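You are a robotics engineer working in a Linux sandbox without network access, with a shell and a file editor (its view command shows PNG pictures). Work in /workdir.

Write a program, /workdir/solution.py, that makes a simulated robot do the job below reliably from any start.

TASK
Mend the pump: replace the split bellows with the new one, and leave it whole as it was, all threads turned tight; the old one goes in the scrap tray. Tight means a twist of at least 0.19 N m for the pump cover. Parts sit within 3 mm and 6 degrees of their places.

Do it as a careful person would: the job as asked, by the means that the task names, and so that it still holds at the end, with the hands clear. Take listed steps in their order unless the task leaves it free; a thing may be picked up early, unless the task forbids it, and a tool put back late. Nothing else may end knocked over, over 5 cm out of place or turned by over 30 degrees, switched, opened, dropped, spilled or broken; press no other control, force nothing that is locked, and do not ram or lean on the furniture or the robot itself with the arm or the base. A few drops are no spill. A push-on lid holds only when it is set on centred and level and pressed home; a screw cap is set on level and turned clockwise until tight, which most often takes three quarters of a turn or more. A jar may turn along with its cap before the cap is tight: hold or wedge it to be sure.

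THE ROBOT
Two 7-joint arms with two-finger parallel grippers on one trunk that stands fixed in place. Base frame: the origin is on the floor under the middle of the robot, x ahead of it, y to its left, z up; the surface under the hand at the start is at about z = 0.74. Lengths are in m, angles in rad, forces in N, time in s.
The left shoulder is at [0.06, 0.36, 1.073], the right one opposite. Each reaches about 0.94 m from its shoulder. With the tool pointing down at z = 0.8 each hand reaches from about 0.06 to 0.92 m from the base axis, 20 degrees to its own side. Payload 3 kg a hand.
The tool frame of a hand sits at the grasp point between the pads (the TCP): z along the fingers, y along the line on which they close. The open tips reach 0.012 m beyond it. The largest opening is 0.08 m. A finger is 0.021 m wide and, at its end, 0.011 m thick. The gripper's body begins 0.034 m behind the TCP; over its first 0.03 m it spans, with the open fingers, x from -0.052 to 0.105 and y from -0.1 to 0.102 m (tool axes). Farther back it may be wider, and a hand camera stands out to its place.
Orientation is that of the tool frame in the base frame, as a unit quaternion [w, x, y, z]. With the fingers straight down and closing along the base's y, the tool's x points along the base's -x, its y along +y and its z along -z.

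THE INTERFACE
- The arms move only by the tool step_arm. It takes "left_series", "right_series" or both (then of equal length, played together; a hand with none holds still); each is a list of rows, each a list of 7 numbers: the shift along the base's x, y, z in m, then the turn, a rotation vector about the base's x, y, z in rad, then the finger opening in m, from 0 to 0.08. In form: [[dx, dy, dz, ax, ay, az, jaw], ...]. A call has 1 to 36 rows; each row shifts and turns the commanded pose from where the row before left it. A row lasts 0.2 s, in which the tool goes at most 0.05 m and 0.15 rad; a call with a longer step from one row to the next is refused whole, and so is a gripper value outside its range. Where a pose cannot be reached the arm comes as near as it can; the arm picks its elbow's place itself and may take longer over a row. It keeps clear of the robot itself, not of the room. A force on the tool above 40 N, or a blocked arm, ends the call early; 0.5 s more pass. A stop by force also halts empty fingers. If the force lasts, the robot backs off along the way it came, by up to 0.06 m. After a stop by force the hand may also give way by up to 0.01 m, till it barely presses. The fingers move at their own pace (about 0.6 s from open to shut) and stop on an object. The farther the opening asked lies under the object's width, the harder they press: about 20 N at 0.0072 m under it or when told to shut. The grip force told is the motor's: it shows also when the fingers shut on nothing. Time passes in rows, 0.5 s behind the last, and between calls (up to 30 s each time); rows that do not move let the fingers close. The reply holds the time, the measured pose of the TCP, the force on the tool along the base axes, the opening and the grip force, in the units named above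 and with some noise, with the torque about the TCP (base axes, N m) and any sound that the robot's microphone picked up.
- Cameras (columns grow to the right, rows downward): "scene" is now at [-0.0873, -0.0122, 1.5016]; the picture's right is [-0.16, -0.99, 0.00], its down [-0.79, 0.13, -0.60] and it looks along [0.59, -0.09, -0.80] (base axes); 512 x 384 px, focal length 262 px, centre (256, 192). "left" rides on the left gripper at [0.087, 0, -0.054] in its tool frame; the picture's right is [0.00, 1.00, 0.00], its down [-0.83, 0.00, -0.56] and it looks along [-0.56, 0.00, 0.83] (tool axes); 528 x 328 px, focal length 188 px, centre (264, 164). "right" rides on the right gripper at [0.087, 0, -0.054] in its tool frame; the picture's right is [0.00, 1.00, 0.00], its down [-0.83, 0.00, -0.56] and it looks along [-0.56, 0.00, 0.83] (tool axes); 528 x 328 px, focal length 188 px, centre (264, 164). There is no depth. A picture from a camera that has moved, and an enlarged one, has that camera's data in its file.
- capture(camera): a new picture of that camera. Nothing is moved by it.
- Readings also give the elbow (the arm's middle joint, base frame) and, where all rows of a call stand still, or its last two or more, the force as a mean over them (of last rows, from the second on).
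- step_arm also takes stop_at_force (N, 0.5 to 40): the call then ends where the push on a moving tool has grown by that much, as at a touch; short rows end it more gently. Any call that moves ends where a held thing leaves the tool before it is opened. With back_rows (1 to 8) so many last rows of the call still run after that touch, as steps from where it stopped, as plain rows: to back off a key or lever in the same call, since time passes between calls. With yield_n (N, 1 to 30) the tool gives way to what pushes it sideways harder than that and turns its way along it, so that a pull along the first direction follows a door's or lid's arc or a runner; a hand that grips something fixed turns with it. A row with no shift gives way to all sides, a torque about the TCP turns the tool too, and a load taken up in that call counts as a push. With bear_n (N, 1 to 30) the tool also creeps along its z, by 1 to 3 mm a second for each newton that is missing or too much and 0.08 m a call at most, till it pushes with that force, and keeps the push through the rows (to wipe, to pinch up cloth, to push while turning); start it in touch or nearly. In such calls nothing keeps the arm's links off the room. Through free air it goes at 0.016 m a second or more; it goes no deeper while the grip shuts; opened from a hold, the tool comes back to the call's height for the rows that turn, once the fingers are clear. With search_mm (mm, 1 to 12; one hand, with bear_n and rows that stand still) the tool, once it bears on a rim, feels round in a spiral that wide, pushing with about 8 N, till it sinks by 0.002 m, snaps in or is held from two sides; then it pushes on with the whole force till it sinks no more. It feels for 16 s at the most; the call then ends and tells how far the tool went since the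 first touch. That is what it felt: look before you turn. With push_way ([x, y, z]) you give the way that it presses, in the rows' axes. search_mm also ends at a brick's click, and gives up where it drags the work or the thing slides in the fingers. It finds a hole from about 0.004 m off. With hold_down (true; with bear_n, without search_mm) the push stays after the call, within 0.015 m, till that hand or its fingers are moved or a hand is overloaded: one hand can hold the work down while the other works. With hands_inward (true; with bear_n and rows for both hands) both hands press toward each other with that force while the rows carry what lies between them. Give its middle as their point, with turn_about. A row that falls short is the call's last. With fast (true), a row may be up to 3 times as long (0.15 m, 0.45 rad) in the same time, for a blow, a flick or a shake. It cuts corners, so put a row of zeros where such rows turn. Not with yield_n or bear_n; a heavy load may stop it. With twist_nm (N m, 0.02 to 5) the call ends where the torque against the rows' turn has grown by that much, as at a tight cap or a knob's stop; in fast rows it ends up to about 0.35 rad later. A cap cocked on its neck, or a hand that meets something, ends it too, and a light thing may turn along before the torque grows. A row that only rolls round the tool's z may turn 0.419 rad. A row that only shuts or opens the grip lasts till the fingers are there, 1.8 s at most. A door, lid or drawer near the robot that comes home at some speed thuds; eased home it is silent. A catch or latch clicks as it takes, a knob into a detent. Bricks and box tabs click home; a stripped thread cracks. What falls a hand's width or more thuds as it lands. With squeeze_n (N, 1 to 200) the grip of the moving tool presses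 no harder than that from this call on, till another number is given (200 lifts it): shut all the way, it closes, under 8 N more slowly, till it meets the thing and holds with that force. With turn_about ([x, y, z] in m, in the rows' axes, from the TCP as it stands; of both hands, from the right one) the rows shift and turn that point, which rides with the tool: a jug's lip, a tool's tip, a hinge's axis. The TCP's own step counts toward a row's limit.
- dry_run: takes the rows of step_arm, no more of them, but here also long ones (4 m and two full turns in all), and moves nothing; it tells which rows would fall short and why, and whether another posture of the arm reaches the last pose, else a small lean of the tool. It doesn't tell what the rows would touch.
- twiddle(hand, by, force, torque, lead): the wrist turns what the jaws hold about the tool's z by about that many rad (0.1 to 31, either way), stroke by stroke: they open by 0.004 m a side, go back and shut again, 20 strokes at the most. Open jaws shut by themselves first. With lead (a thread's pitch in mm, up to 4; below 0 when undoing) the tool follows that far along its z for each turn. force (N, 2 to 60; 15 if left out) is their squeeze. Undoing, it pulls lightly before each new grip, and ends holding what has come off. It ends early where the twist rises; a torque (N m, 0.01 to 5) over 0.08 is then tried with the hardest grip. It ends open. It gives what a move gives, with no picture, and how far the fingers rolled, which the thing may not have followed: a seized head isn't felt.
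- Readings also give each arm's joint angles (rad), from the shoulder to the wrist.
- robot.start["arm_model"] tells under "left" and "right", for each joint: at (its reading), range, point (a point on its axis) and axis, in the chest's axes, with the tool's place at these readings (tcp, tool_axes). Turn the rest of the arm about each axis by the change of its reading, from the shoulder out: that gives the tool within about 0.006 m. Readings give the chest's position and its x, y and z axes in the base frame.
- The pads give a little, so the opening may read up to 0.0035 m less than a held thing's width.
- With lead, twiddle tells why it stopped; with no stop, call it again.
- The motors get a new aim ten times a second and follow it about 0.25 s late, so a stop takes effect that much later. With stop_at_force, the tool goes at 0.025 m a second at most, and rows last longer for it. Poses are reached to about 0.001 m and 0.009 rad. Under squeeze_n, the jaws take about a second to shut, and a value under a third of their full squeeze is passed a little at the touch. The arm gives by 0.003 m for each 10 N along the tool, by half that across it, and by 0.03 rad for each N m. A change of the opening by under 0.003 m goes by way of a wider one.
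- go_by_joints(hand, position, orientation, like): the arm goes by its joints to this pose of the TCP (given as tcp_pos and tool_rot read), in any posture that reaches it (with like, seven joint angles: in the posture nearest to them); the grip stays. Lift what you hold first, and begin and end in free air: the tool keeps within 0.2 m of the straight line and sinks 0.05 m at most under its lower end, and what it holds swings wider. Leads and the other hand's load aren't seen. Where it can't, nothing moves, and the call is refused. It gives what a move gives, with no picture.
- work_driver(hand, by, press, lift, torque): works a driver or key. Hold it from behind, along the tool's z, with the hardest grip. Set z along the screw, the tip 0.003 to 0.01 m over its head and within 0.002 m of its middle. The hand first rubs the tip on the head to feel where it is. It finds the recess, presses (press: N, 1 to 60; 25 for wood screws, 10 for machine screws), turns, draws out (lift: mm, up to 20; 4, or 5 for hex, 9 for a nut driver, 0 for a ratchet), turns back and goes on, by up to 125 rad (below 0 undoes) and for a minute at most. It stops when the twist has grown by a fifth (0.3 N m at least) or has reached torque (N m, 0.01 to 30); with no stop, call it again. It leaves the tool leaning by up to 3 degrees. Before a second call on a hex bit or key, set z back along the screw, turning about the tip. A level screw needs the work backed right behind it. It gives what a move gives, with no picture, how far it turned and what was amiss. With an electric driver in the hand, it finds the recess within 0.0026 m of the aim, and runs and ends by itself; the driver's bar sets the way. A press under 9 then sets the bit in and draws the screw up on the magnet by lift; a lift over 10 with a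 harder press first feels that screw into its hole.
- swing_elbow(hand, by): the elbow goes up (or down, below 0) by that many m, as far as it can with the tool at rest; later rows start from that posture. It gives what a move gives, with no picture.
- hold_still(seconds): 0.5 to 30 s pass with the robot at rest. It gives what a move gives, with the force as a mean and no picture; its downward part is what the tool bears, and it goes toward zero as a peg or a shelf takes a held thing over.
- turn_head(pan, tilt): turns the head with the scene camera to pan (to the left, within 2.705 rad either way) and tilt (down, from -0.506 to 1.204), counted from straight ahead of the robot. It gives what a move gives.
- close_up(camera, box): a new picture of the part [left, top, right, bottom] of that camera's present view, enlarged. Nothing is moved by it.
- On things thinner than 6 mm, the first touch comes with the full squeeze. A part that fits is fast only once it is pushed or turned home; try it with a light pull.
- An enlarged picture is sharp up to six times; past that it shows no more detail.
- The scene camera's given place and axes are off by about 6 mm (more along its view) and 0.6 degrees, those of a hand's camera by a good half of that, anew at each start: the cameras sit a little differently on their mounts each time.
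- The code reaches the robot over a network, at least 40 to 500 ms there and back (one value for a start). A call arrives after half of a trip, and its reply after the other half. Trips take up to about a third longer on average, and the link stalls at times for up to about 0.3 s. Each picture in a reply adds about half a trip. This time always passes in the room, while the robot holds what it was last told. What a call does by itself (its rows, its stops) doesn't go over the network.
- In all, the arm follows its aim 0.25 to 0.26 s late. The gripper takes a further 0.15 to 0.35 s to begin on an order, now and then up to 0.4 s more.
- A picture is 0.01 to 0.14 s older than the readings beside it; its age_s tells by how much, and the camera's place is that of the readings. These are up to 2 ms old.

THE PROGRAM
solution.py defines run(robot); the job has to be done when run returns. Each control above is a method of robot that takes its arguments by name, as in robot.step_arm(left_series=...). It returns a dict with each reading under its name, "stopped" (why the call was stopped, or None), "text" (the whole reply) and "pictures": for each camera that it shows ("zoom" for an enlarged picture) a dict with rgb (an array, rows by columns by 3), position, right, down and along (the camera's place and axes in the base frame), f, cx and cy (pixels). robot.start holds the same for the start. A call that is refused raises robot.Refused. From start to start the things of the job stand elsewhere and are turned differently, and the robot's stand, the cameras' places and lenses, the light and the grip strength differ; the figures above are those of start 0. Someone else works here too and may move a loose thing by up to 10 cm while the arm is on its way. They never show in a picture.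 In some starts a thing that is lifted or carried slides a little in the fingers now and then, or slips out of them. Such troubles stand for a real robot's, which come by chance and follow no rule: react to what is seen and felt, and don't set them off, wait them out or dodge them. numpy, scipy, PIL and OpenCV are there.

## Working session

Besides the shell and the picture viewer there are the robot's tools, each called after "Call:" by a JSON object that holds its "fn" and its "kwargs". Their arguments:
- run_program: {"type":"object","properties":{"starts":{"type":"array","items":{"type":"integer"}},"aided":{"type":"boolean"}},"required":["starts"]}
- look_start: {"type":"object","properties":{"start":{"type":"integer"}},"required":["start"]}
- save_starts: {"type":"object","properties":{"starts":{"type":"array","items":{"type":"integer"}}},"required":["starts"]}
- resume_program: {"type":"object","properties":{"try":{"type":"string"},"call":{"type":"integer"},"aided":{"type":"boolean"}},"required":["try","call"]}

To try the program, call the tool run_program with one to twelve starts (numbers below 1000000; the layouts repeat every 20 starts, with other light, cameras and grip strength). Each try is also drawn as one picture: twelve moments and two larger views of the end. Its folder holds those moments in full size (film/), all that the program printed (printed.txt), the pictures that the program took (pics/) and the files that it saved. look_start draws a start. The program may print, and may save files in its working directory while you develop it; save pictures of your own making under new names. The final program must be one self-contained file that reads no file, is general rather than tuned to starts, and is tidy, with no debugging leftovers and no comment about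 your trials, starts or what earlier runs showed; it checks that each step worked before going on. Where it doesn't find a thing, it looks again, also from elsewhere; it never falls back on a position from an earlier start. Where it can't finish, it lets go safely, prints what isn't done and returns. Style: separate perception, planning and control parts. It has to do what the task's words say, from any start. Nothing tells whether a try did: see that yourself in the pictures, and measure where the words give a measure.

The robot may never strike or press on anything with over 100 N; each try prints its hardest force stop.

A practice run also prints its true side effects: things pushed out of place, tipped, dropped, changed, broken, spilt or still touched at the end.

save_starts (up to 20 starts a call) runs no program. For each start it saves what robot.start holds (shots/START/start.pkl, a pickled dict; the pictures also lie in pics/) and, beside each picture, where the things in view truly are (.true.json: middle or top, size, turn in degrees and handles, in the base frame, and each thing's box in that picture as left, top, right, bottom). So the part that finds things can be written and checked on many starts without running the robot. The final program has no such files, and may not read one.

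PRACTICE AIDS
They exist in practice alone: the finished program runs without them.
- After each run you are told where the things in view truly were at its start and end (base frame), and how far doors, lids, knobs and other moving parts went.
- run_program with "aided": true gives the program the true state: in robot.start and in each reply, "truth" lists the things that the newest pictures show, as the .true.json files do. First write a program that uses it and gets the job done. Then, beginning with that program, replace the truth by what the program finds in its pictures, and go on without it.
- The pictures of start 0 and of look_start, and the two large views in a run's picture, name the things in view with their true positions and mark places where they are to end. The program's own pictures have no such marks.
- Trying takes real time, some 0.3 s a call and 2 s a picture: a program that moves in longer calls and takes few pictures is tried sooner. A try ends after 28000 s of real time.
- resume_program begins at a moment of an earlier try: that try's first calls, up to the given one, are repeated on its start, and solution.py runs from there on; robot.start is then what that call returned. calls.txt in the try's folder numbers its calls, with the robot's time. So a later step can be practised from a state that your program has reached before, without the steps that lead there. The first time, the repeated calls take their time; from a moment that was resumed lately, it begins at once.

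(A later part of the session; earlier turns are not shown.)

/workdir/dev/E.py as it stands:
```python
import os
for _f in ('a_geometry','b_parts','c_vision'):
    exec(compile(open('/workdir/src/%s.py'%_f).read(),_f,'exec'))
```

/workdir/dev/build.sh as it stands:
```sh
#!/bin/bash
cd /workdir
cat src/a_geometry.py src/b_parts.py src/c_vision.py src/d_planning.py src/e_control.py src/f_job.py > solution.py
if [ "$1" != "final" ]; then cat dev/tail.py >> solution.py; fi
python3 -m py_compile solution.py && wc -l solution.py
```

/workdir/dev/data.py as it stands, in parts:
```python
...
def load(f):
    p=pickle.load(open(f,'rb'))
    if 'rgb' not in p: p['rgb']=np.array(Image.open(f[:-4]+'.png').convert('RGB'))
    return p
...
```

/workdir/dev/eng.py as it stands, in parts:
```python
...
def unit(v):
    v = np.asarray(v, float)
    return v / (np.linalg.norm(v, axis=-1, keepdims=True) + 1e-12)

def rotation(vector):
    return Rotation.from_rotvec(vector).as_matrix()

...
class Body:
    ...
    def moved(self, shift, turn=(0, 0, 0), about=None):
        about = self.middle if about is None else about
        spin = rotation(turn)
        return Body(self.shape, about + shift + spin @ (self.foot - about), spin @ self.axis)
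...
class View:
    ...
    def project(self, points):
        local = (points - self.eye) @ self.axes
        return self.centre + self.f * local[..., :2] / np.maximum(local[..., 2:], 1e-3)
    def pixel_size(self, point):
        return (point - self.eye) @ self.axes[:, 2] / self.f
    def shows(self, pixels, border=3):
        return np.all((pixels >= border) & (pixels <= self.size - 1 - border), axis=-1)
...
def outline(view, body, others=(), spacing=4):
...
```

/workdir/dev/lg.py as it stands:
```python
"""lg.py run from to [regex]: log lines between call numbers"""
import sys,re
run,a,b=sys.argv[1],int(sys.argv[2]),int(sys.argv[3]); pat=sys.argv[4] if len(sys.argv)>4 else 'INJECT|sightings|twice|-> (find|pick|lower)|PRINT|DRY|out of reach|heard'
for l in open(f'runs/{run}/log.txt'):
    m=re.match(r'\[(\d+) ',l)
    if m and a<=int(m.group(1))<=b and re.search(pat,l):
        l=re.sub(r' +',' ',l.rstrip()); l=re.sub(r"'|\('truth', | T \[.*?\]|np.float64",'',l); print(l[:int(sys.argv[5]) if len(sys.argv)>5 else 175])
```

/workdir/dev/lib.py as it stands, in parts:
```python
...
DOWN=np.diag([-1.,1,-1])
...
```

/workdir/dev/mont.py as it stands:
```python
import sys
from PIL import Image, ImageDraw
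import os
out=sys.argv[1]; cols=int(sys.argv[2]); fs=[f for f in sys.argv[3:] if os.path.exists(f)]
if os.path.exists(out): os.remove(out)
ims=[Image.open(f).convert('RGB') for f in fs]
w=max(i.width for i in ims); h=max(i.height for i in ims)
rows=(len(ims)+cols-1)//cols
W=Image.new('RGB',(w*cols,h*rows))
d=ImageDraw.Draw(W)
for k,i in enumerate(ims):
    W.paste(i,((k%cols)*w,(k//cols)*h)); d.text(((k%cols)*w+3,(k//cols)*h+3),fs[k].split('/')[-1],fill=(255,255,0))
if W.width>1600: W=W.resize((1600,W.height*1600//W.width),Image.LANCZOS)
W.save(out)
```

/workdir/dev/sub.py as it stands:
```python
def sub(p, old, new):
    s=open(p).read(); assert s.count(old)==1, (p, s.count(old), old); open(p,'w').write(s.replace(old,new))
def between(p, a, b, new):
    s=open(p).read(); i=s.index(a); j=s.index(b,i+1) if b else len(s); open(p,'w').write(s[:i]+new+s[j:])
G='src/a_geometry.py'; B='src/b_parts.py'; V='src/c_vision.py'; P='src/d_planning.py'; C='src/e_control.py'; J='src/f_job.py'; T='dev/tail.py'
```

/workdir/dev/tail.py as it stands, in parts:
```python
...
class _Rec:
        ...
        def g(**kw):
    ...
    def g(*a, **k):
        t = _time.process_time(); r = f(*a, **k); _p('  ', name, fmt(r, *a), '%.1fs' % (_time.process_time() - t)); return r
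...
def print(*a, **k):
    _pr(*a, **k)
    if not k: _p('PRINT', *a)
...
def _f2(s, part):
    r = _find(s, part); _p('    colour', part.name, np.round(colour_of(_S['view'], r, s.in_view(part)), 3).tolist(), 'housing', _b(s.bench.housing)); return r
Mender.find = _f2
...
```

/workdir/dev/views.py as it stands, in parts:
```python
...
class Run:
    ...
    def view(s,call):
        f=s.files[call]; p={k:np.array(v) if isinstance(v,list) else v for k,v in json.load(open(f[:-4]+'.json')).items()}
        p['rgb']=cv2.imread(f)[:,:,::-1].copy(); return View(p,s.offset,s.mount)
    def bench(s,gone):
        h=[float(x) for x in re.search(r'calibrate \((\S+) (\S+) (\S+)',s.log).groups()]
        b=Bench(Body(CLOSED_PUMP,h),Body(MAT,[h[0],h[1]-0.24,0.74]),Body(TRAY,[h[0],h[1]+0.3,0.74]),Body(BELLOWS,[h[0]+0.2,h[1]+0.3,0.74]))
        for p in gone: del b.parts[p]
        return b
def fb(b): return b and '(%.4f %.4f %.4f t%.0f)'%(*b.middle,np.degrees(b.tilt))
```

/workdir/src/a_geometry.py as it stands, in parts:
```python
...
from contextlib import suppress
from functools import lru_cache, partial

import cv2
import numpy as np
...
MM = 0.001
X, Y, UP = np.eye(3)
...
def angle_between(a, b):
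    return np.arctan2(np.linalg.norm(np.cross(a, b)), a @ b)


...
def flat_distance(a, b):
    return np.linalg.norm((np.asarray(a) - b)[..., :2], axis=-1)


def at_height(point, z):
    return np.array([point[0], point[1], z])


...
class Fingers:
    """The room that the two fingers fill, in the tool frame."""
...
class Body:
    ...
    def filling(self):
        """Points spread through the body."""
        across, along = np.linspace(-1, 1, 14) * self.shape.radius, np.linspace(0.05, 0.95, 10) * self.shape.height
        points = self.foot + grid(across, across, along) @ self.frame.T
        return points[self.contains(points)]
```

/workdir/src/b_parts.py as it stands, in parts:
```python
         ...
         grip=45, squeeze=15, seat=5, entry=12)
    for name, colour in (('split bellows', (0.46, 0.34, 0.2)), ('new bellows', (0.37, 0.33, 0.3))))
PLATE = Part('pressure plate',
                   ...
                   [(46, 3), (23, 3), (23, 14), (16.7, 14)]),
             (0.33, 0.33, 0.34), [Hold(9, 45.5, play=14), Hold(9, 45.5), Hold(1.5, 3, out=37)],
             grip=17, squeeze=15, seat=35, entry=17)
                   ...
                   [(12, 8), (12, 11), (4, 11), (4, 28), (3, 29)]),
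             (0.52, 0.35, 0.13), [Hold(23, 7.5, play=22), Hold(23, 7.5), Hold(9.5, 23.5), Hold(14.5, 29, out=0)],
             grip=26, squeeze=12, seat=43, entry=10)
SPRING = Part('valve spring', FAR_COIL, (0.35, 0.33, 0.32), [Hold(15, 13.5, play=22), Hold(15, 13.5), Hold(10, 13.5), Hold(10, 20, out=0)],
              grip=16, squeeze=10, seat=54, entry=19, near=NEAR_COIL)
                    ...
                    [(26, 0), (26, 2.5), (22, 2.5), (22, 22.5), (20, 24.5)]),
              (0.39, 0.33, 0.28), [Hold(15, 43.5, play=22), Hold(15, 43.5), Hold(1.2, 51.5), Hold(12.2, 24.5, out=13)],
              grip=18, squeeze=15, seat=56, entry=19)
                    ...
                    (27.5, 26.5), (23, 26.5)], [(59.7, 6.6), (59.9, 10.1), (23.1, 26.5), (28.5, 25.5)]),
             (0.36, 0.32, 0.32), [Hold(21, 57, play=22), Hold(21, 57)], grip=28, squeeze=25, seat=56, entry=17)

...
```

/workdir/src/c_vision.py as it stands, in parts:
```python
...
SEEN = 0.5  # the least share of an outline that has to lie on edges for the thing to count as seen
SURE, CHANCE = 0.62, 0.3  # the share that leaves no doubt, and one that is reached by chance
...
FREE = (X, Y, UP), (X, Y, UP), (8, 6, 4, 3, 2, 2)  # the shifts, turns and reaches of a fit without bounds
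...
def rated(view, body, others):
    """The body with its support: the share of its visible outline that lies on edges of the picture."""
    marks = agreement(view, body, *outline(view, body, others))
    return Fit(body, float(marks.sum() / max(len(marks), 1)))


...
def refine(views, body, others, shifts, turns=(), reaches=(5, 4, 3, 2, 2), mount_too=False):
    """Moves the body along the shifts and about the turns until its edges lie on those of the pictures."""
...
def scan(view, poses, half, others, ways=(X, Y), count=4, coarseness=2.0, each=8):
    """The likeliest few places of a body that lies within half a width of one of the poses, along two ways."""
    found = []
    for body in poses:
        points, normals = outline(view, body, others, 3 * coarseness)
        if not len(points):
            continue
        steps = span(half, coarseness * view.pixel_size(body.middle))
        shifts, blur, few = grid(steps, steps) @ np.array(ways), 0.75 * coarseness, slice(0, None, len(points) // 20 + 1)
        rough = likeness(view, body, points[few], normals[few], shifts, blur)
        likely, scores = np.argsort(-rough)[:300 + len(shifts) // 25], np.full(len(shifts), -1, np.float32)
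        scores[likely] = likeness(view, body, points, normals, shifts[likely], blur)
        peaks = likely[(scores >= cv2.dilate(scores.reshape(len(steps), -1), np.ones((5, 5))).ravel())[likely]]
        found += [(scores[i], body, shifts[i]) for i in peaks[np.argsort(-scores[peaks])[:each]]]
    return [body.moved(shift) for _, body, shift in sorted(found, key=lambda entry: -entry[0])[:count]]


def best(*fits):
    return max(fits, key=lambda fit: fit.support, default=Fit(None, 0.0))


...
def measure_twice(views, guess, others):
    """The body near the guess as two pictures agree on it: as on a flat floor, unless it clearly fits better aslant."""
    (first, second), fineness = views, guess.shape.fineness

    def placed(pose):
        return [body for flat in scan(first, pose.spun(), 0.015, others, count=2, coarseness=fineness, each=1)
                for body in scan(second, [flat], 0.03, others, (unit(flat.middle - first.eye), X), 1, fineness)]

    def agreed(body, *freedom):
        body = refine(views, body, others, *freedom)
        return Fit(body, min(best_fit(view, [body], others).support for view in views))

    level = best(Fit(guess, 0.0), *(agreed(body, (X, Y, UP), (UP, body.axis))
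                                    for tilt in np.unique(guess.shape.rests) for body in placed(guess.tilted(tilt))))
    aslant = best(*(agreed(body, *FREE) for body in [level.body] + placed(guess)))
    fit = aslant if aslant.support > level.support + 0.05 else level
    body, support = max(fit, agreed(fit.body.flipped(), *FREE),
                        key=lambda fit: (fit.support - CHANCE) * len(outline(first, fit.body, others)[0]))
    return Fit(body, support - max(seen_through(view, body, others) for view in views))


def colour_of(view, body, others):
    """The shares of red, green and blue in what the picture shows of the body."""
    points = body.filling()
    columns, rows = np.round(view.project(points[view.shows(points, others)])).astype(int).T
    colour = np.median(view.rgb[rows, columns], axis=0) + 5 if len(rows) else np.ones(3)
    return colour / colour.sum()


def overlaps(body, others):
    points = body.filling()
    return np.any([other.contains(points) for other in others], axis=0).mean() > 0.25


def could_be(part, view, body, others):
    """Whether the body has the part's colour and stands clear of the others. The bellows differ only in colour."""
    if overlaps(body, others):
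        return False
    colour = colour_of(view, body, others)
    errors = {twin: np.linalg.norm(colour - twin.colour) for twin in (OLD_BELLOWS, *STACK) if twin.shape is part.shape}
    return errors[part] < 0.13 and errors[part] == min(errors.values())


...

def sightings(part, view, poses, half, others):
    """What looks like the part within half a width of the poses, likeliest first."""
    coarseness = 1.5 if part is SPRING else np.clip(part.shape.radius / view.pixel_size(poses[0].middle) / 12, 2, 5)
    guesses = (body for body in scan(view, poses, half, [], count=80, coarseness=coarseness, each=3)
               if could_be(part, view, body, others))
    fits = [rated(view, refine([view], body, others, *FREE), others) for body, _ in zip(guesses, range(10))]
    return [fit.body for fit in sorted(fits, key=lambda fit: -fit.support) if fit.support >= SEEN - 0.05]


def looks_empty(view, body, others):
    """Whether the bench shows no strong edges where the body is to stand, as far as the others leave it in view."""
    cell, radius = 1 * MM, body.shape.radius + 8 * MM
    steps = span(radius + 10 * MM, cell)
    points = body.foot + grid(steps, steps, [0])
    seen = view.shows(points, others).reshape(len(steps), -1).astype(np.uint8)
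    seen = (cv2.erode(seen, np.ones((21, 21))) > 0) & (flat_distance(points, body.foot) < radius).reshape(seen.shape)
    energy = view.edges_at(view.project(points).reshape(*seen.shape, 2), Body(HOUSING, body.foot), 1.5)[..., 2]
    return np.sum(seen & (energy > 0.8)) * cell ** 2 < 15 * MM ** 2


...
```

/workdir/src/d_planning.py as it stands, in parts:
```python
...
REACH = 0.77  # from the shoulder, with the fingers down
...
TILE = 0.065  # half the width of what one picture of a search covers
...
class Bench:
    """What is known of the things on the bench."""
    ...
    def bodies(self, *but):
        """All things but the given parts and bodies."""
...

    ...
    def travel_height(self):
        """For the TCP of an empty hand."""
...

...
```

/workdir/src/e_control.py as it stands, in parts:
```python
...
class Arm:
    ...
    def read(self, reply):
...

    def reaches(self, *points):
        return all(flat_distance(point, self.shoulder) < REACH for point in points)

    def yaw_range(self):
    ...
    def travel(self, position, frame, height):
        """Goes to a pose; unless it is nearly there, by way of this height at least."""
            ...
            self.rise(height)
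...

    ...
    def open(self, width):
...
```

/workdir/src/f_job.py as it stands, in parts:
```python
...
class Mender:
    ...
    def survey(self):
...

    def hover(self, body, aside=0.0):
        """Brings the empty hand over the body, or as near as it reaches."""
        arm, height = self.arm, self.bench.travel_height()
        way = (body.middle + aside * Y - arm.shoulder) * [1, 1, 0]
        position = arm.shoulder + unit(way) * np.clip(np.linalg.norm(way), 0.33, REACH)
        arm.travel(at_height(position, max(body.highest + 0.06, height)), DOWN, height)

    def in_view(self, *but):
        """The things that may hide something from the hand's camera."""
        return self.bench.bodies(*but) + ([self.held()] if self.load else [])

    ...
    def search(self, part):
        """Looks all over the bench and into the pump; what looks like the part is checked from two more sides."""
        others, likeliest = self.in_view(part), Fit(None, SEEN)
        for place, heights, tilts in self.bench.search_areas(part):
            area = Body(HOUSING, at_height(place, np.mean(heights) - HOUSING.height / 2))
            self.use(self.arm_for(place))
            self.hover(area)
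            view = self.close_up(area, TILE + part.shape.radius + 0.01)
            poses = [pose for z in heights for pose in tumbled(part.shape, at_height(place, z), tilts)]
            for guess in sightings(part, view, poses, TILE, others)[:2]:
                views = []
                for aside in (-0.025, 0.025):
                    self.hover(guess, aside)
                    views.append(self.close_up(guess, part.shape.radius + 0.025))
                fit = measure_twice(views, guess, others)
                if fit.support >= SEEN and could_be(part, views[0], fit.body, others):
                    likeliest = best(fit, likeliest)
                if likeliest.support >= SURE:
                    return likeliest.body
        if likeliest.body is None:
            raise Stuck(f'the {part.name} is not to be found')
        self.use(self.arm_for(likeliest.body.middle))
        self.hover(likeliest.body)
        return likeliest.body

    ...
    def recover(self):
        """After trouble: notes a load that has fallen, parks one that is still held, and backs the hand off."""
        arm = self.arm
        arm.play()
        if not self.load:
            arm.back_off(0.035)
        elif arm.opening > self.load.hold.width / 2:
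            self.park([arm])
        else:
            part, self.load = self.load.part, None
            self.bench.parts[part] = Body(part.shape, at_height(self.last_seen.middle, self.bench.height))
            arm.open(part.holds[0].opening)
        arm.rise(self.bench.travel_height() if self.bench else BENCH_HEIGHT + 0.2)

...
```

```bash
cd /workdir; python3 dev/lg.py 032_start11 270 360 'INJ|sightings|twice|-> (search|pick|lower)|PRINT|DRY|reach' 200 | head -50; echo; python3 dev/lg.py 032_start12 380 560 'INJ|sightings.*\(|twice|-> (search|pick|lower)|PRINT|DRY|reach' 200 | head -40
```

```text
[270 495] sightings 45 poses at [ 0.43 -0.33 0.76]: [] 3.3s
[272 502] sightings 45 poses at [0.43 0.19 0.76]: [] 3.6s
[274 509] sightings 45 poses at [ 0.3 -0.33 0.76]: [] 2.4s
[276 513] sightings 45 poses at [ 0.56 -0.33 0.76]: [] 3.1s
[278 520] sightings 45 poses at [0.3 0.19 0.76]: [] 2.8s
[280 525] sightings 45 poses at [0.56 0.19 0.76]: [] 3.2s
[282 532] sightings 293 poses at [ 0.43 -0.2 0.77]: [] 9.6s
[284 544] sightings 293 poses at [ 0.3 -0.07 0.77]: [] 9.2s
[286 555] sightings 293 poses at [ 0.56 -0.07 0.77]: [] 7.6s
[288 565] sightings 293 poses at [0.43 0.06 0.77]: [(0.4542 0.0205 0.7996 tilt 138.5), (0.4545 0.0198 0.8001 tilt 141.7)] 8.4s
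[292 576] measure_twice (0.4521 0.0400 0.7782 tilt 41.4) sup 0.55 colour [0.47 0.35 0.19] 9.9s
[296 588] measure_twice (0.4521 0.0401 0.7782 tilt 41.3) sup 0.56 colour [0.46 0.35 0.19] 9.3s
[298 600] sightings 293 poses at [ 0.3 -0.2 0.77]: [] 9.7s
[300 612] sightings 293 poses at [ 0.56 -0.2 0.77]: [] 7.9s
[302 623] sightings 293 poses at [0.3 0.06 0.77]: [] 7.9s
[304 633] sightings 293 poses at [0.56 0.06 0.77]: [] 7.1s
[306 644] sightings 45 poses at [ 0.43 -0.46 0.76]: [] 4.0s
[317 664] step [0.4291, -0.0704, 0.8754] F [0.4, 0.9, 0.8] op 0.0797 left hand out of reach, approached as far as the arm can: row 5 (row 5: joint 7 at its end (1 is at the shoulder); short by 0.001 m
[321 670] sightings 45 poses at [0.43 0.32 0.76]: [] 3.4s
[326 682] sightings 45 poses at [ 0.3 -0.46 0.76]: [] 3.0s
[328 687] sightings 45 poses at [ 0.56 -0.46 0.76]: [] 3.5s
[330 696] sightings 45 poses at [0.3 0.32 0.76]: [] 3.0s
[331 700] step [0.2992, 0.3206, 0.9297] F [-0.1, -0.8, -0.5] op 0.0525 right hand out of reach, approached as far as the arm can: row 2 (row 2: the arm would meet the other arm; short by 0.013 m and 0
[334 708] sightings 45 poses at [0.56 0.32 0.76]: [] 3.4s
[338 716] sightings 293 poses at [ 0.43 -0.33 0.77]: [] 8.1s
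[340 728] sightings 293 poses at [0.43 0.19 0.77]: [] 9.3s
[342 741] sightings 293 poses at [ 0.3 -0.33 0.77]: [] 6.1s
[344 749] sightings 293 poses at [ 0.56 -0.33 0.77]: [] 8.0s
[346 761] sightings 293 poses at [0.3 0.19 0.77]: [] 7.9s
[348 772] sightings 293 poses at [0.56 0.19 0.77]: [] 8.2s
[350 785] sightings 45 poses at [ 0.43 -0.59 0.76]: [] 3.1s
[352 790] sightings 45 poses at [ 0.3 -0.59 0.76]: [] 3.0s
[354 795] sightings 45 poses at [ 0.56 -0.59 0.76]: [] 3.2s
[356 800] sightings 293 poses at [ 0.43 -0.46 0.77]: [] 8.2s
[360 813] sightings 293 poses at [0.43 0.32 0.77]: [] 7.8s

[408 741] sightings 45 poses at [ 0.53 -0.12 0.76]: [(0.5074 -0.1204 0.7826 tilt 147.3), (0.5195 -0.1247 0.7872 tilt 159.7), (0.5186 -0.1139 0.7849 tilt 156.4)] 5.6s
[412 749] measure_twice (0.5266 -0.1207 0.7618 tilt 180.0) sup 0.00 colour [0.46 0.27 0.27] 5.4s
[416 757] measure_twice (0.5201 -0.1333 0.7623 tilt 180.0) sup -0.45 colour [0.45 0.27 0.27] 5.7s
[454 919] sightings 293 poses at [ 0.53 -0.12 0.77]: [(0.5081 -0.1187 0.7890 tilt 174.2), (0.5149 -0.1277 0.7895 tilt 157.9), (0.5181 -0.1264 0.7966 tilt 168.0)] 11.3s
[458 933] measure_twice (0.5067 -0.1192 0.7868 tilt 171.0) sup 0.39 colour [0.46 0.27 0.27] 6.8s
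[462 942] measure_twice (0.5260 -0.1189 0.7701 tilt 178.8) sup 0.63 colour [0.47 0.26 0.27] 6.6s
[464 952] sightings 45 poses at [ 0.66 -0.38 0.76]: [(0.6129 -0.4020 0.7971 tilt 177.9), (0.6088 -0.3989 0.7897 tilt 149.8), (0.6098 -0.4001 0.7883 tilt 152.4)] 3.1s
[468 957] measure_twice (0.6047 -0.4123 0.7673 tilt 180.0) sup 0.08 colour [0.37 0.33 0.29] 8.1s
[472 968] measure_twice (0.5987 -0.4129 0.7809 tilt 180.0) sup -0.01 colour [0.37 0.33 0.3 ] 7.9s
[474 977] sightings 45 poses at [ 0.53 -0.38 0.76]: [(0.5765 -0.4032 0.8068 tilt 151.0)] 3.6s
[478 984] measure_twice (0.5973 -0.4159 0.7828 tilt 180.0) sup 0.01 colour [0.38 0.33 0.29] 6.6s
[496 1056] sightings 293 poses at [ 0.66 -0.38 0.77]: [(0.6045 -0.3981 0.7958 tilt 145.6), (0.6044 -0.3982 0.7957 tilt 145.6), (0.6044 -0.3982 0.7957 tilt 145.4)] 7.7s
[500 1067] measure_twice (0.6021 -0.4127 0.7779 tilt 180.0) sup -0.01 colour [0.38 0.33 0.29] 7.4s
[504 1077] measure_twice (0.5958 -0.4119 0.7719 tilt 150.0) sup -0.34 colour [0.38 0.33 0.29] 7.6s
[506 1086] sightings 293 poses at [ 0.53 -0.38 0.77]: [(0.5343 -0.3972 0.8019 tilt 124.1)] 7.8s
[510 1096] measure_twice (0.5873 -0.4094 0.7840 tilt 150.0) sup -0.32 colour [0.38 0.33 0.29] 7.1s
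[512 1105] sightings 293 poses at [ 0.4 -0.38 0.77]: [(0.4576 -0.4243 0.7829 tilt 147.0), (0.4575 -0.4238 0.7862 tilt 155.5)] 6.6s
[516 1114] measure_twice (0.4759 -0.4291 0.7508 tilt 178.0) sup 0.43 colour [0.35 0.33 0.32] 6.6s
[520 1124] measure_twice (0.4759 -0.4285 0.7506 tilt 177.6) sup 0.41 colour [0.35 0.33 0.32] 6.3s
[528 1148] sightings 293 poses at [ 0.66 -0.51 0.77]: [(0.6045 -0.4509 0.7933 tilt 135.9), (0.6066 -0.4465 0.7897 tilt 140.7)] 7.6s
[532 1159] measure_twice (0.6004 -0.4188 0.7742 tilt 180.0) sup 0.03 colour [0.38 0.33 0.29] 7.1s
[536 1168] measure_twice (0.6053 -0.4168 0.7686 tilt 180.0) sup -0.03 colour [0.38 0.32 0.3 ] 6.6s
[546 1214] PRINT Gave up: the new bellows is not to be found. Not done: put the new bellows in; put the pressure plate in; put the vent valve in; put the valve spring in; put the pump button in; put t
```

```bash
cd /workdir; python3 dev/lg.py 032_start10 163 295 'sightings' 150 | head -60; python3 dev/lg.py 032_start12 360 408 'INJ|sightings|twice|-> (search|pick|lower)|PRINT' 150; python3 dev/lg.py 032_start11 356 385 . 260 | head -24
cat > dev/sights.py <<'EOF'
import sys,pickle,cv2,numpy as np,subprocess
fs=[]
for a in sys.argv[1:]:
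    n,c=a.split(':'); d=pickle.load(open('runs/%s/sight_%s.pkl'%(n,c),'rb')); f='/tmp/%s_%s.png'%(n[-2:],c); cv2.imwrite(f,d[1][:,:,::-1]); fs.append(f)
subprocess.run(['python3','dev/mont.py','m1.png','3']+fs)
EOF
```

```text
[165 220] sightings 2 poses at [ 0.63 -0.07 0.75]: [] 0.1s
[167 221] sightings 879 poses at [ 0.63 -0.07 0.77]: [(0.6243 -0.0646 0.8387 tilt 150.4)] 12.4s
[173 243] sightings 2 poses at [ 0.5 -0.07 0.75]: [] 0.1s
[175 245] sightings 2 poses at [ 0.63 -0.2 0.75]: [] 0.6s
[177 248] sightings 2 poses at [0.63 0.06 0.75]: [] 0.5s
[179 250] sightings 2 poses at [ 0.76 -0.07 0.75]: [] 0.3s
[181 253] sightings 2 poses at [ 0.5 -0.2 0.75]: [] 0.9s
[183 256] sightings 2 poses at [0.5 0.06 0.75]: [] 1.2s
[185 260] sightings 2 poses at [ 0.76 -0.2 0.75]: [] 0.9s
[200 283] sightings 2 poses at [0.76 0.06 0.75]: [] 0.1s
[205 297] sightings 293 poses at [ 0.63 -0.07 0.76]: [] 3.6s
[207 304] sightings 2 poses at [ 0.63 -0.33 0.75]: [] 0.9s
[211 312] sightings 2 poses at [0.63 0.19 0.75]: [] 0.5s
[215 319] sightings 2 poses at [ 0.5 -0.33 0.75]: [] 1.0s
[217 323] sightings 2 poses at [0.5 0.19 0.75]: [] 1.0s
[219 329] sightings 2 poses at [ 0.76 -0.33 0.75]: [] 1.2s
[223 338] sightings 2 poses at [0.76 0.19 0.75]: [] 0.3s
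[227 346] sightings 293 poses at [ 0.5 -0.07 0.76]: [] 5.5s
[229 354] sightings 293 poses at [ 0.63 -0.2 0.76]: [] 4.8s
[231 362] sightings 293 poses at [0.63 0.06 0.76]: [] 4.8s
[233 369] sightings 293 poses at [ 0.76 -0.07 0.76]: [] 5.6s
[235 377] sightings 293 poses at [ 0.5 -0.2 0.76]: [] 5.4s
[237 385] sightings 293 poses at [0.5 0.06 0.76]: [] 4.9s
[239 393] sightings 293 poses at [ 0.76 -0.2 0.76]: [(0.7529 -0.2645 0.7861 tilt 56.2)] 5.3s
[248 415] sightings 293 poses at [0.76 0.06 0.76]: [(0.8208 0.0577 0.7982 tilt 137.8)] 5.9s
[256 435] sightings 2 poses at [ 0.63 -0.46 0.75]: [] 0.6s
[260 441] sightings 2 poses at [0.63 0.32 0.75]: [] 0.9s
[264 448] sightings 2 poses at [ 0.5 -0.46 0.75]: [] 0.8s
[266 451] sightings 2 poses at [ 0.76 -0.46 0.75]: [] 0.4s
[270 458] sightings 2 poses at [0.5 0.32 0.75]: [] 0.9s
[272 461] sightings 2 poses at [0.76 0.32 0.75]: [] 0.9s
[276 469] sightings 293 poses at [ 0.63 -0.33 0.76]: [] 5.0s
[280 481] sightings 293 poses at [0.63 0.19 0.76]: [] 4.9s
[284 492] sightings 293 poses at [ 0.5 -0.33 0.76]: [] 5.4s
[286 501] sightings 293 poses at [0.5 0.19 0.76]: [] 5.2s
[288 511] sightings 293 poses at [ 0.76 -0.33 0.76]: [(0.7672 -0.3128 0.7949 tilt 125.3), (0.7673 -0.2975 0.7945 tilt 125.3)] 5.0s
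[371 624] sightings 45 poses at [0.66 0.14 0.76]: [] 3.5s
[376 642] sightings 45 poses at [0.53 0.14 0.76]: [] 3.9s
[378 648] sightings 45 poses at [0.66 0.01 0.76]: [] 3.6s
[382 659] sightings 45 poses at [0.66 0.27 0.76]: [] 3.6s
[386 670] sightings 45 poses at [0.53 0.01 0.76]: [] 4.0s
[390 681] sightings 45 poses at [0.53 0.27 0.76]: [] 2.8s
[394 692] sightings 45 poses at [0.4 0.14 0.76]: [] 3.7s
[398 705] sightings 293 poses at [0.66 0.14 0.77]: [] 7.9s
[402 721] sightings 45 poses at [ 0.66 -0.12 0.76]: [] 4.1s
[404 728] sightings 45 poses at [0.4 0.01 0.76]: [] 4.4s
[406 734] sightings 45 poses at [0.4 0.27 0.76]: [] 3.5s
[408 741] sightings 45 poses at [ 0.53 -0.12 0.76]: [(0.5074 -0.1204 0.7826 tilt 147.3), (0.5195 -0.1247 0.7872 tilt 159.7), (0.5186 -0.1139 0.7849 ti
[356 800] sightings 293 poses at [ 0.43 -0.46 0.77]: [] 8.2s
[360 813] sightings 293 poses at [0.43 0.32 0.77]: [] 7.8s
[364 826] arm moved on [-0.4 0.1 -0.1]
[364 826] sightings 293 poses at [ 0.3 -0.46 0.77]: [] 7.1s
[366 835] sightings 293 poses at [ 0.56 -0.46 0.77]: [] 7.6s
[368 849] sightings 293 poses at [0.3 0.32 0.77]: [] 7.1s
[369 857] step [0.2998, 0.3219, 0.9261] F [-0.2, -1.1, 0.1] op 0.0525 right hand out of reach, approached as far as the arm can: row 2 (row 2: the arm would meet the other arm; short by 0.011 m and 0.0 rad)
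[369 857] TROUBLE in search the right arm does not reach [0.299 0.321 0.94 ]
[369 857] TROUBLE in find the right arm does not reach [0.299 0.321 0.94 ]
[369 857] PRINT Once more: the right arm does not reach [0.299 0.321 0.94 ].
[369 857] RECOVER right
[371 859] step [0.2998, 0.3219, 0.9261] F [0.2, -0.6, 0.5] op 0.0525 right hand out of reach, approached as far as the arm can: row 1 (row 1: the arm would meet the other arm; short by 0.012 m and 0.0 rad)
[371 859] TROUBLE in recover the right arm does not reach [0.3 0.322 0.961]
[371 859] PRINT Once more: the right arm does not reach [0.3 0.322 0.961].
[371 859] RECOVER right
[373 860] step [0.2998, 0.3219, 0.9261] F [-0.1, -0.2, -0.6] op 0.0525 right hand out of reach, approached as far as the arm can: row 1 (row 1: the arm would meet the other arm; short by 0.012 m and 0.0 rad)
[373 860] TROUBLE in recover the right arm does not reach [0.3 0.322 0.961]
[373 860] PRINT Once more: the right arm does not reach [0.3 0.322 0.961].
[373 860] RECOVER right
[375 862] step [0.2998, 0.3219, 0.9261] F [0.1, -0.3, -0.1] op 0.0525 right hand out of reach, approached as far as the arm can: row 1 (row 1: the arm would meet the other arm; short by 0.012 m and 0.0 rad)
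[375 862] TROUBLE in recover the right arm does not reach [0.3 0.322 0.961]
[375 862] PRINT Once more: the right arm does not reach [0.3 0.322 0.961].
[375 862] RECOVER right
[377 863] step [0.2998, 0.3219, 0.9261] F [-0.6, 0.4, 0.1] op 0.0525 right hand out of reach, approached as far as the arm can: row 1 (row 1: the arm would meet the other arm; short by 0.012 m and 0.0 rad)
```

```bash
cd /workdir; python3 dev/lg.py 032_start12 408 546 'sightings 293.*0.01' 150; python3 dev/sights.py 032_start10:229 032_start10:205 032_start10:288 032_start12:386 032_start11:288 032_start12:$(python3 dev/lg.py 032_start12 408 546 'sightings 293.*0.53 0.01' 150 | sed 's/^\[\([0-9]*\).*/\1/' | head -1)
```

```text
[420 773] sightings 293 poses at [0.66 0.01 0.77]: [] 6.7s
[432 829] sightings 293 poses at [0.53 0.01 0.77]: [] 7.7s
[450 898] sightings 293 poses at [0.4 0.01 0.77]: [] 7.6s
```

View /workdir/m1.png

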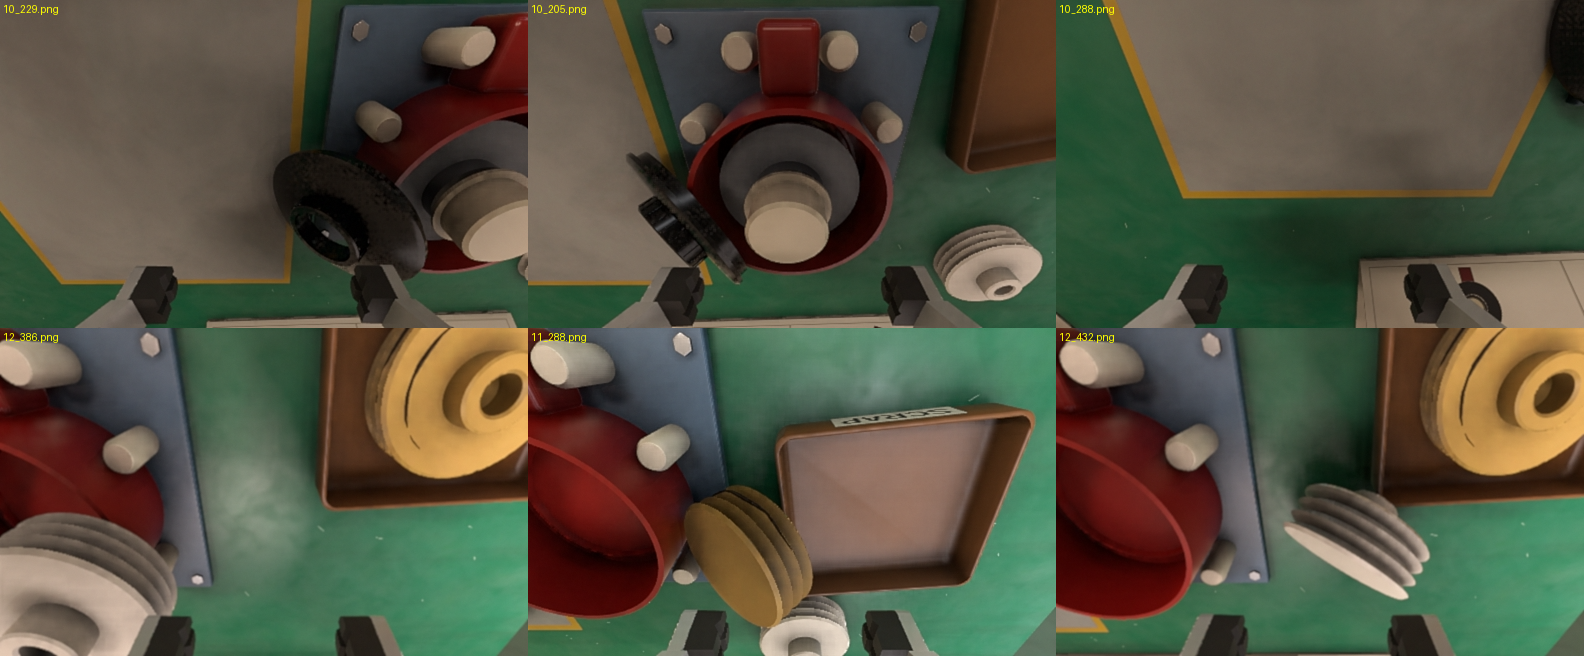

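```bash
cd /workdir; cat > dev/sv.py <<'EOF'
exec(open('/workdir/dev/views.py').read())
PN={p.name:p for p in (OLD_BELLOWS,*STACK)}
def load(n,c):
    d=pickle.load(open('/workdir/runs/%s/sight_%d.pkl'%(n,c),'rb'))
    v=View(dict(rgb=d[1],f=d[2],cx=d[3][0]+.5,cy=d[3][1]+.5,position=d[4],right=d[5][:,0],down=d[5][:,1],along=d[5][:,2]),np.zeros(3),np.zeros(6))
    v.foreground=[Body(Fingers(o),f,fr) for o,f,fr in d[6]]
    h=d[8]; log=open('/workdir/runs/%s/log.txt'%n).read()
    t=[float(x) for x in re.findall(r'\((\S+) (\S+) (\S+) tilt',re.search(r'-> survey.*',log).group(0))[2]]
    b=Bench(Body(CLOSED_PUMP,h),Body(MAT,[h[0],h[1]-0.24,0.74]),Body(TRAY,t),Body(BELLOWS,[h[0]+0.2,h[1]+0.3,0.74]))
    b.parts={PN[k]:Body(PN[k].shape,f,fr) for k,f,fr in d[7]}
    part=PN[d[0]]
    return part,v,b,[Body(part.shape,f,fr) for f,fr in d[9]],d[10]
def draw(v,bodies,others,name):
    im=v.rgb[:,:,::-1].copy()
    for b,c in zip(bodies,[(0,255,0),(255,0,255),(255,255,0),(0,0,255)]):
        for p in v.project(outline(v,b,others)[0]): cv2.circle(im,tuple(int(round(x)) for x in p),1,c,-1)
    cv2.imwrite(name,im)
EOF
cat > /tmp/t5.py <<'EOF'
exec(open('/workdir/dev/sv.py').read())
outs=[]
for n,c in [('032_start10',229),('032_start10',205),('032_start12',432),('032_start11',288)]:
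    part,v,b,poses,truth=load(n,c); others=b.bodies(part); print(n,c,truth)
    mid=np.array(truth[1]); 
    fine=[]
    for bearing in np.radians(np.arange(0,360,6)):
        q=Body(part.shape,mid,rotation(UP*bearing)@rotation(Y*np.radians(truth[2]))); fine.append(q.moved(mid-q.middle))
    f=best(*[rated(v,refine([v],g,others,*FREE),others) for g in scan(v,fine,0.004,others,count=4,coarseness=3)])
    print('  oracle',fb(f.body),round(f.support,2),np.round(colour_of(v,f.body,others),2),could_be(part,v,f.body,others),'lowest',round(f.body.lowest,3))
    coarseness = np.clip(part.shape.radius / v.pixel_size(poses[0].middle) / 12, 2, 5)
    gs=scan(v, poses, TILE, [], count=400, coarseness=coarseness, each=3)
    ok=[could_be(part,v,g,others) for g in gs]
    near=[(i,sum(ok[:i]),ok[i],fb(g),round(np.degrees(angle_between(g.axis,f.body.axis))),round(rated(v,refine([v],g,others,*FREE),others).support,2)) for i,g in enumerate(gs) if np.linalg.norm(g.middle-f.body.middle)<0.015 and angle_between(g.axis,f.body.axis)<0.3]
    print('  coarse',round(coarseness,1),near[:4])
    draw(v,[f.body]+[g for g,o in zip(gs,ok) if o][:2],others,'/tmp/d%d.png'%c); outs.append('/tmp/d%d.png'%c)
os.system('python3 dev/mont.py m1.png 2 '+' '.join(outs))
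EOF
python3 /tmp/t5.py
```

```text
032_start10 229 ('truth', [0.66, -0.152, 0.789], 46)
  oracle (0.6589 -0.1512 0.7889 t46) 0.63 [0.35 0.38 0.28] True lowest 0.74
  coarse 5.0 [(17, np.int64(17), np.True_, '(0.6570 -0.1546 0.7870 t34)', 12, 0.64), (24, np.int64(24), np.True_, '(0.6505 -0.1546 0.7938 t45)', 11, 0.63), (49, np.int64(48), np.True_, '(0.6505 -0.1579 0.7938 t45)', 2, 0.45), (156, np.int64(152), np.True_, '(0.6603 -0.1514 0.7938 t45)', 14, 0.63)]
032_start10 205 ('truth', [0.66, -0.152, 0.789], 46)
  oracle (0.6690 -0.1557 0.7827 t47) 0.5 [0.37 0.35 0.28] True lowest 0.733
  coarse 5.0 []
032_start12 432 ('truth', [0.542, 0.035, 0.778], 127)
  oracle (0.5412 0.0355 0.7793 t127) 0.69 [0.38 0.33 0.3 ] True lowest 0.741
  coarse 5.0 [(1, np.int64(1), np.True_, '(0.5468 0.0376 0.7803 t135)', 12, 0.42), (3, np.int64(3), np.True_, '(0.5497 0.0347 0.7803 t135)', 9, 0.28), (13, np.int64(10), np.True_, '(0.5408 0.0347 0.7850 t124)', 4, 0.37), (20, np.int64(16), np.True_, '(0.5468 0.0317 0.7850 t124)', 15, 0.23)]
032_start11 288 ('truth', [0.453, 0.035, 0.782], 139)
  oracle (0.4525 0.0357 0.7824 t138) 0.71 [0.46 0.35 0.19] True lowest 0.749
  coarse 5.0 [(12, np.int64(0), np.True_, '(0.4554 0.0345 0.7797 t135)', 5, 0.7), (50, np.int64(1), np.True_, '(0.4525 0.0345 0.7797 t135)', 9, 0.43), (56, np.int64(3), np.True_, '(0.4598 0.0332 0.7742 t146)', 9, 0.5), (84, np.int64(5), np.True_, '(0.4584 0.0345 0.7797 t135)', 17, 0.37)]
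```

View /workdir/m1.png

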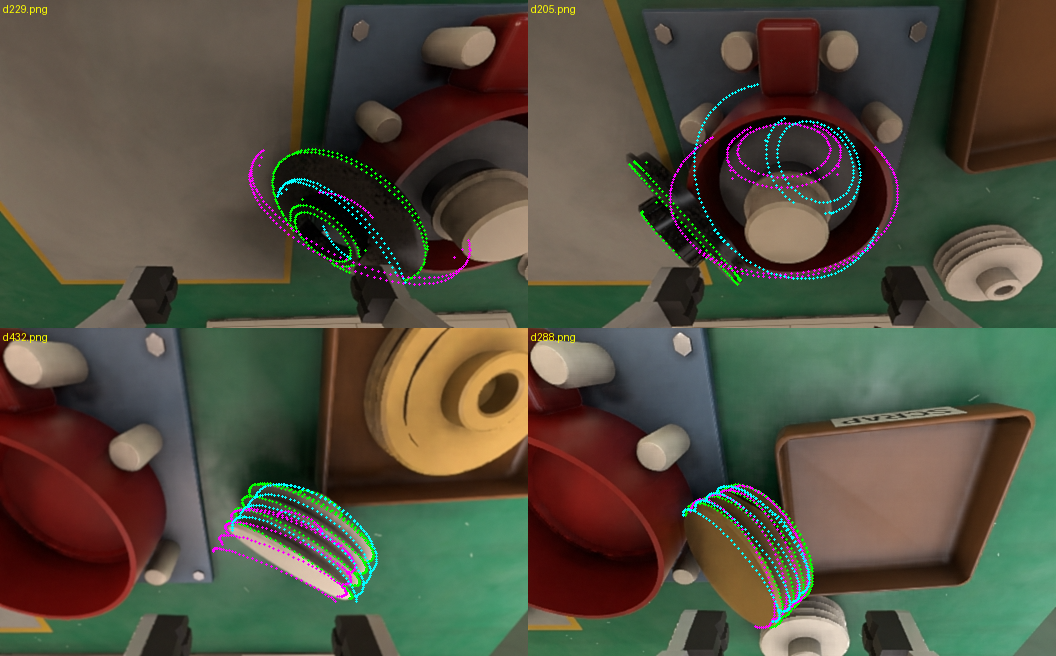

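```bash
cd /workdir; cat > /tmp/p.py <<'EOF'
exec(open('/workdir/dev/sub.py').read())
sub(V,"key=lambda fit: (fit.support - CHANCE) * len(","key=lambda fit: (fit.support - SEEN + 0.05) * len(")
sub(C,"""        return all(flat_distance(point, self.shoulder) < REACH for point in points)
""","""        other_hand = self.rest * [1, -1, 1]
        return all(flat_distance(point, self.shoulder) < REACH and flat_distance(point, other_hand) > 0.26
                   for point in points)
""")
between(J,"    def hover(self","    def in_view",'''    def hover(self, body, shift=0 * UP):
        """Brings the empty hand over the body, or as near as it reaches."""
        arm, height = self.arm, max(body.highest + 0.06, self.bench.travel_height()) + shift[2]
        way = (body.middle + shift - arm.shoulder) * [1, 1, 0]
        arm.travel(at_height(arm.shoulder + unit(way) * np.clip(np.linalg.norm(way), 0.33, REACH), height), DOWN, height)

''')
sub(J,"            self.hover(area)\n","            self.hover(area, 0.07 * UP)\n")
sub(J,"""                for aside in (-0.025, 0.025):
                    self.hover(guess, aside)
""","""                for shift in np.array([[-0.015, -0.025, 0.02], [0.015, 0.025, 0.02]]):
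                    self.hover(guess, shift)
""")
sub(J,"at_height(self.last_seen.middle, self.bench.height))","at_height(self.last_seen.middle, self.bench.housing.highest))")
sub(T,"np.round(colour_of(_S['view'], r, s.in_view(part)), 3).tolist()","np.round(colour_of(_S['view'], r, s.in_view(part)), 3).tolist()")
EOF
python3 /tmp/p.py; cat > dev/t_bench.py <<'EOF'
exec(open('/workdir/dev/sv.py').read())
from multiprocessing import Pool
cv2.setNumThreads(1)
def cases():
    out=[]
    for f in sorted(glob.glob('/workdir/runs/0[23]*/sight_*.pkl')):
        d=pickle.load(open(f,'rb'))
        if len(d)<11 or not d[10]: continue
        P=np.array([Body(PN[d[0]].shape,p,fr).middle for p,fr in d[9]]); tl=np.degrees([np.arccos(np.clip(fr[2,2],-1,1)) for p,fr in d[9]])
        t=np.array(d[10][1]); tt=d[10][2]
        if d[0]=='valve spring': tt=min(tt,180-tt)
        ok=(np.abs(P[:,:2]-t[:2]).max(axis=1)<TILE)&(np.abs(P[:,2]-t[2])<0.014)&(np.abs(tl-tt)<9)
        if ok.any(): out.append((f.split('/')[3],int(f.split('_')[-1][:-4])))
    return out
def one(a):
    part,v,b,poses,truth=load(*a); others=b.bodies(part); t=time.process_time()
    gs=sightings(part,v,poses,TILE,others)
    r=[(round(np.linalg.norm(g.middle-truth[1])*1000),round(np.degrees(g.tilt)),round(rated(v,g,others).support,2)) for g in gs[:3]]
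    return '%s %d %s tilt %d n%d %s %.0fs'%(*a,part.name,truth[2],len(poses),r,time.process_time()-t)
if __name__=='__main__':
    with Pool(2) as p:
        for r in p.imap(one,cases()): print(r,flush=True)
EOF
OMP_NUM_THREADS=1 python3 dev/t_bench.py
```

```text
028_start3 144 valve spring tilt 0 n32 [(7, 6, 0.92), (7, 9, 0.92), (4, 1, 0.76)] 2s
028_start3 232 valve spring tilt 0 n163 [(6, 8, 0.89), (6, 25, 0.86), (6, 25, 0.84)] 6s
028_start9 114 valve spring tilt 0 n489 [(13, 45, 0.78), (12, 35, 0.76), (14, 34, 0.76)] 17s
029_start3 140 valve spring tilt 0 n32 [(7, 2, 0.92), (5, 1, 0.73), (5, 4, 0.62)] 2s
029_start3 207 vent valve tilt 115 n80 [(5, 115, 0.63)] 3s
029_start3 373 vent valve tilt 0 n80 [(11, 177, 0.84), (2, 1, 0.83), (7, 133, 0.75)] 3s
029_start3 431 vent valve tilt 0 n293 [(1, 1, 0.86), (9, 145, 0.85), (10, 147, 0.85)] 6s
029_start9 118 valve spring tilt 10 n489 [(10, 33, 0.65), (12, 33, 0.63), (10, 17, 0.57)] 17s
030_start3 126 valve spring tilt 0 n32 [(6, 7, 0.95), (6, 2, 0.85), (4, 1, 0.73)] 2s
030_start3 165 vent valve tilt 115 n80 [(5, 115, 0.65), (5, 115, 0.65)] 2s
030_start3 223 vent valve tilt 115 n80 [(4, 115, 0.72), (4, 115, 0.72), (4, 115, 0.71)] 2s
030_start3 465 valve spring tilt 90 n489 [(4, 95, 0.66), (3, 95, 0.66), (1, 93, 0.64)] 16s
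030_start9 118 valve spring tilt 16 n489 [(10, 32, 0.67), (15, 29, 0.62), (38, 18, 0.6)] 16s
031_start11 319 pressure plate tilt 0 n2 [(1, 0, 0.92), (2, 167, 0.61), (122, 172, 0.56)] 0s
031_start11 413 new bellows tilt 0 n879 [(16, 174, 0.54), (26, 140, 0.5)] 10s
032_start10 229 pump cover tilt 46 n293 [] 3s
032_start11 288 split bellows tilt 139 n293 [(1, 139, 0.7), (2, 142, 0.5)] 6s
032_start12 128 pump cover tilt 0 n2 [(1, 1, 0.72), (1, 171, 0.61)] 1s
032_start12 432 new bellows tilt 127 n293 [] 4s
```

```bash
cd /workdir; cat > /tmp/p.py <<'EOF'
exec(open('/workdir/dev/sub.py').read())
between(V,"def sightings(","def looks_empty",'''def sightings(part, view, poses, half, others):
    """What looks like the part within half a width of the poses, likeliest first."""
    pixel = view.pixel_size(poses[0].middle)
    coarseness = 1.5 if part is SPRING else np.clip(part.shape.radius / pixel / 12, 2, 5)
    guesses = scan(view, poses, half, [], count=150, coarseness=coarseness, each=3)
    guesses = list(islice((body for body in guesses if could_be(part, view, body, others)), 24))
    if part is not SPRING:
        nearby = [body.moved(0, body.frame @ turn) for body in guesses for turn in 0.1 * np.array([0 * X, X, -X, Y, -Y])]
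        guesses = scan(view, nearby, 5 * coarseness * pixel, others, count=10, each=1)
    fits = [rated(view, refine([view], body, others, *FREE), others) for body in guesses[:10]]
    return [fit.body for fit in sorted(fits, key=lambda fit: -fit.support) if fit.support >= SEEN - 0.05]


''')
sub(V,"found += [(scores[i], body, shifts[i])","found += [(scores[i] * len(points) ** 0.25, body, shifts[i])")
sub(G,"from functools import lru_cache, partial\n","from functools import lru_cache, partial\nfrom itertools import islice\n")
EOF
python3 /tmp/p.py; OMP_NUM_THREADS=1 python3 dev/t_bench.py
```

```text
028_start3 144 valve spring tilt 0 n32 [(7, 6, 0.92), (7, 9, 0.92), (4, 1, 0.76)] 2s
028_start3 232 valve spring tilt 0 n163 [(5, 3, 0.89), (6, 8, 0.89), (6, 25, 0.86)] 8s
028_start9 114 valve spring tilt 0 n489 [(13, 45, 0.78), (12, 35, 0.76), (14, 34, 0.76)] 23s
029_start3 140 valve spring tilt 0 n32 [(7, 2, 0.92), (5, 1, 0.73), (5, 4, 0.62)] 3s
029_start3 207 vent valve tilt 115 n80 [(5, 115, 0.64), (5, 115, 0.63), (5, 115, 0.63)] 5s
029_start3 373 vent valve tilt 0 n80 [(11, 176, 0.84), (10, 178, 0.84), (10, 178, 0.83)] 6s
029_start3 431 vent valve tilt 0 n293 [(1, 1, 0.86), (1, 1, 0.86), (1, 1, 0.86)] 9s
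029_start9 118 valve spring tilt 10 n489 [(11, 46, 0.63), (15, 33, 0.59), (10, 17, 0.57)] 20s
030_start3 126 valve spring tilt 0 n32 [(6, 7, 0.95), (6, 2, 0.85), (4, 1, 0.73)] 2s
030_start3 165 vent valve tilt 115 n80 [(5, 115, 0.66), (5, 115, 0.66), (5, 115, 0.65)] 4s
030_start3 223 vent valve tilt 115 n80 [(4, 115, 0.72), (4, 115, 0.72), (4, 115, 0.72)] 4s
030_start3 465 valve spring tilt 90 n489 [(4, 95, 0.66), (3, 95, 0.66), (1, 93, 0.64)] 19s
030_start9 118 valve spring tilt 16 n489 [(37, 33, 0.66), (15, 29, 0.62), (34, 36, 0.6)] 20s
031_start11 319 pressure plate tilt 0 n2 [(1, 0, 0.92), (1, 0, 0.92), (1, 0, 0.92)] 2s
031_start11 413 new bellows tilt 0 n879 [(2, 0, 0.74), (2, 0, 0.74), (2, 0, 0.73)] 19s
032_start10 229 pump cover tilt 46 n293 [(1, 46, 0.64), (1, 46, 0.63), (1, 46, 0.63)] 6s
032_start11 288 split bellows tilt 139 n293 [(1, 139, 0.71), (1, 138, 0.71), (1, 139, 0.7)] 10s
032_start12 128 pump cover tilt 0 n2 [(8, 179, 0.75), (1, 1, 0.72), (1, 1, 0.72)] 2s
032_start12 432 new bellows tilt 127 n293 [(2, 127, 0.68), (2, 127, 0.68), (9, 127, 0.57)] 7s
```

```bash
cd /workdir; cat > /tmp/p.py <<'EOF'
exec(open('/workdir/dev/sub.py').read())
sub(V,"""    return [fit.body for fit in sorted(fits, key=lambda fit: -fit.support) if fit.support >= SEEN - 0.05]
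""","""    bodies = [fit.body for fit in sorted(fits, key=lambda fit: -fit.support) if fit.support >= SEEN - 0.05]
    return [body for i, body in enumerate(bodies)
            if all(np.linalg.norm([body.foot - other.foot, body.top - other.top]) > 6 * MM for other in bodies[:i])]
""")
between(V,"def colour_of(","def overlaps",'''def colour_of(view, body, others):
    """The red, green and blue of what the picture shows of the body."""
    points = body.filling()
    columns, rows = np.round(view.project(points[view.shows(points, others)])).astype(int).T
    return np.median(view.rgb[rows, columns], axis=0) if len(rows) else np.zeros(3)


def colour_gap(first, second):
    """How unlike two colours are: in their tint, and much less in their brightness."""
    first, second = first + 5, second + 5
    return np.hypot(np.linalg.norm(first / first.sum() - second / second.sum()), 0.08 * np.log(first.sum() / second.sum()))


''')
sub(V,"errors = {twin: np.linalg.norm(colour - twin.colour) for twin","errors = {twin: colour_gap(colour, twin.colour) for twin")
sub(B,"(0.46, 0.34, 0.2)","(185, 137, 78)"); sub(B,"(0.37, 0.33, 0.3))","(180, 160, 145))")
sub(B,"(0.33, 0.33, 0.34)","(90, 90, 93)"); sub(B,"(0.52, 0.35, 0.13)","(190, 126, 43)"); sub(B,"(0.35, 0.33, 0.32)","(105, 99, 96)")
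sub(B,"(0.39, 0.33, 0.28)","(185, 156, 132)"); sub(B,"(0.36, 0.32, 0.32)","(25, 22, 22)")
sub(T,"np.round(colour_of(_S['view'], r, s.in_view(part)), 3).tolist()","colour_of(_S['view'], r, s.in_view(part)).tolist()")
EOF
python3 /tmp/p.py; dev/build.sh
```

```text
1685 solution.py
```

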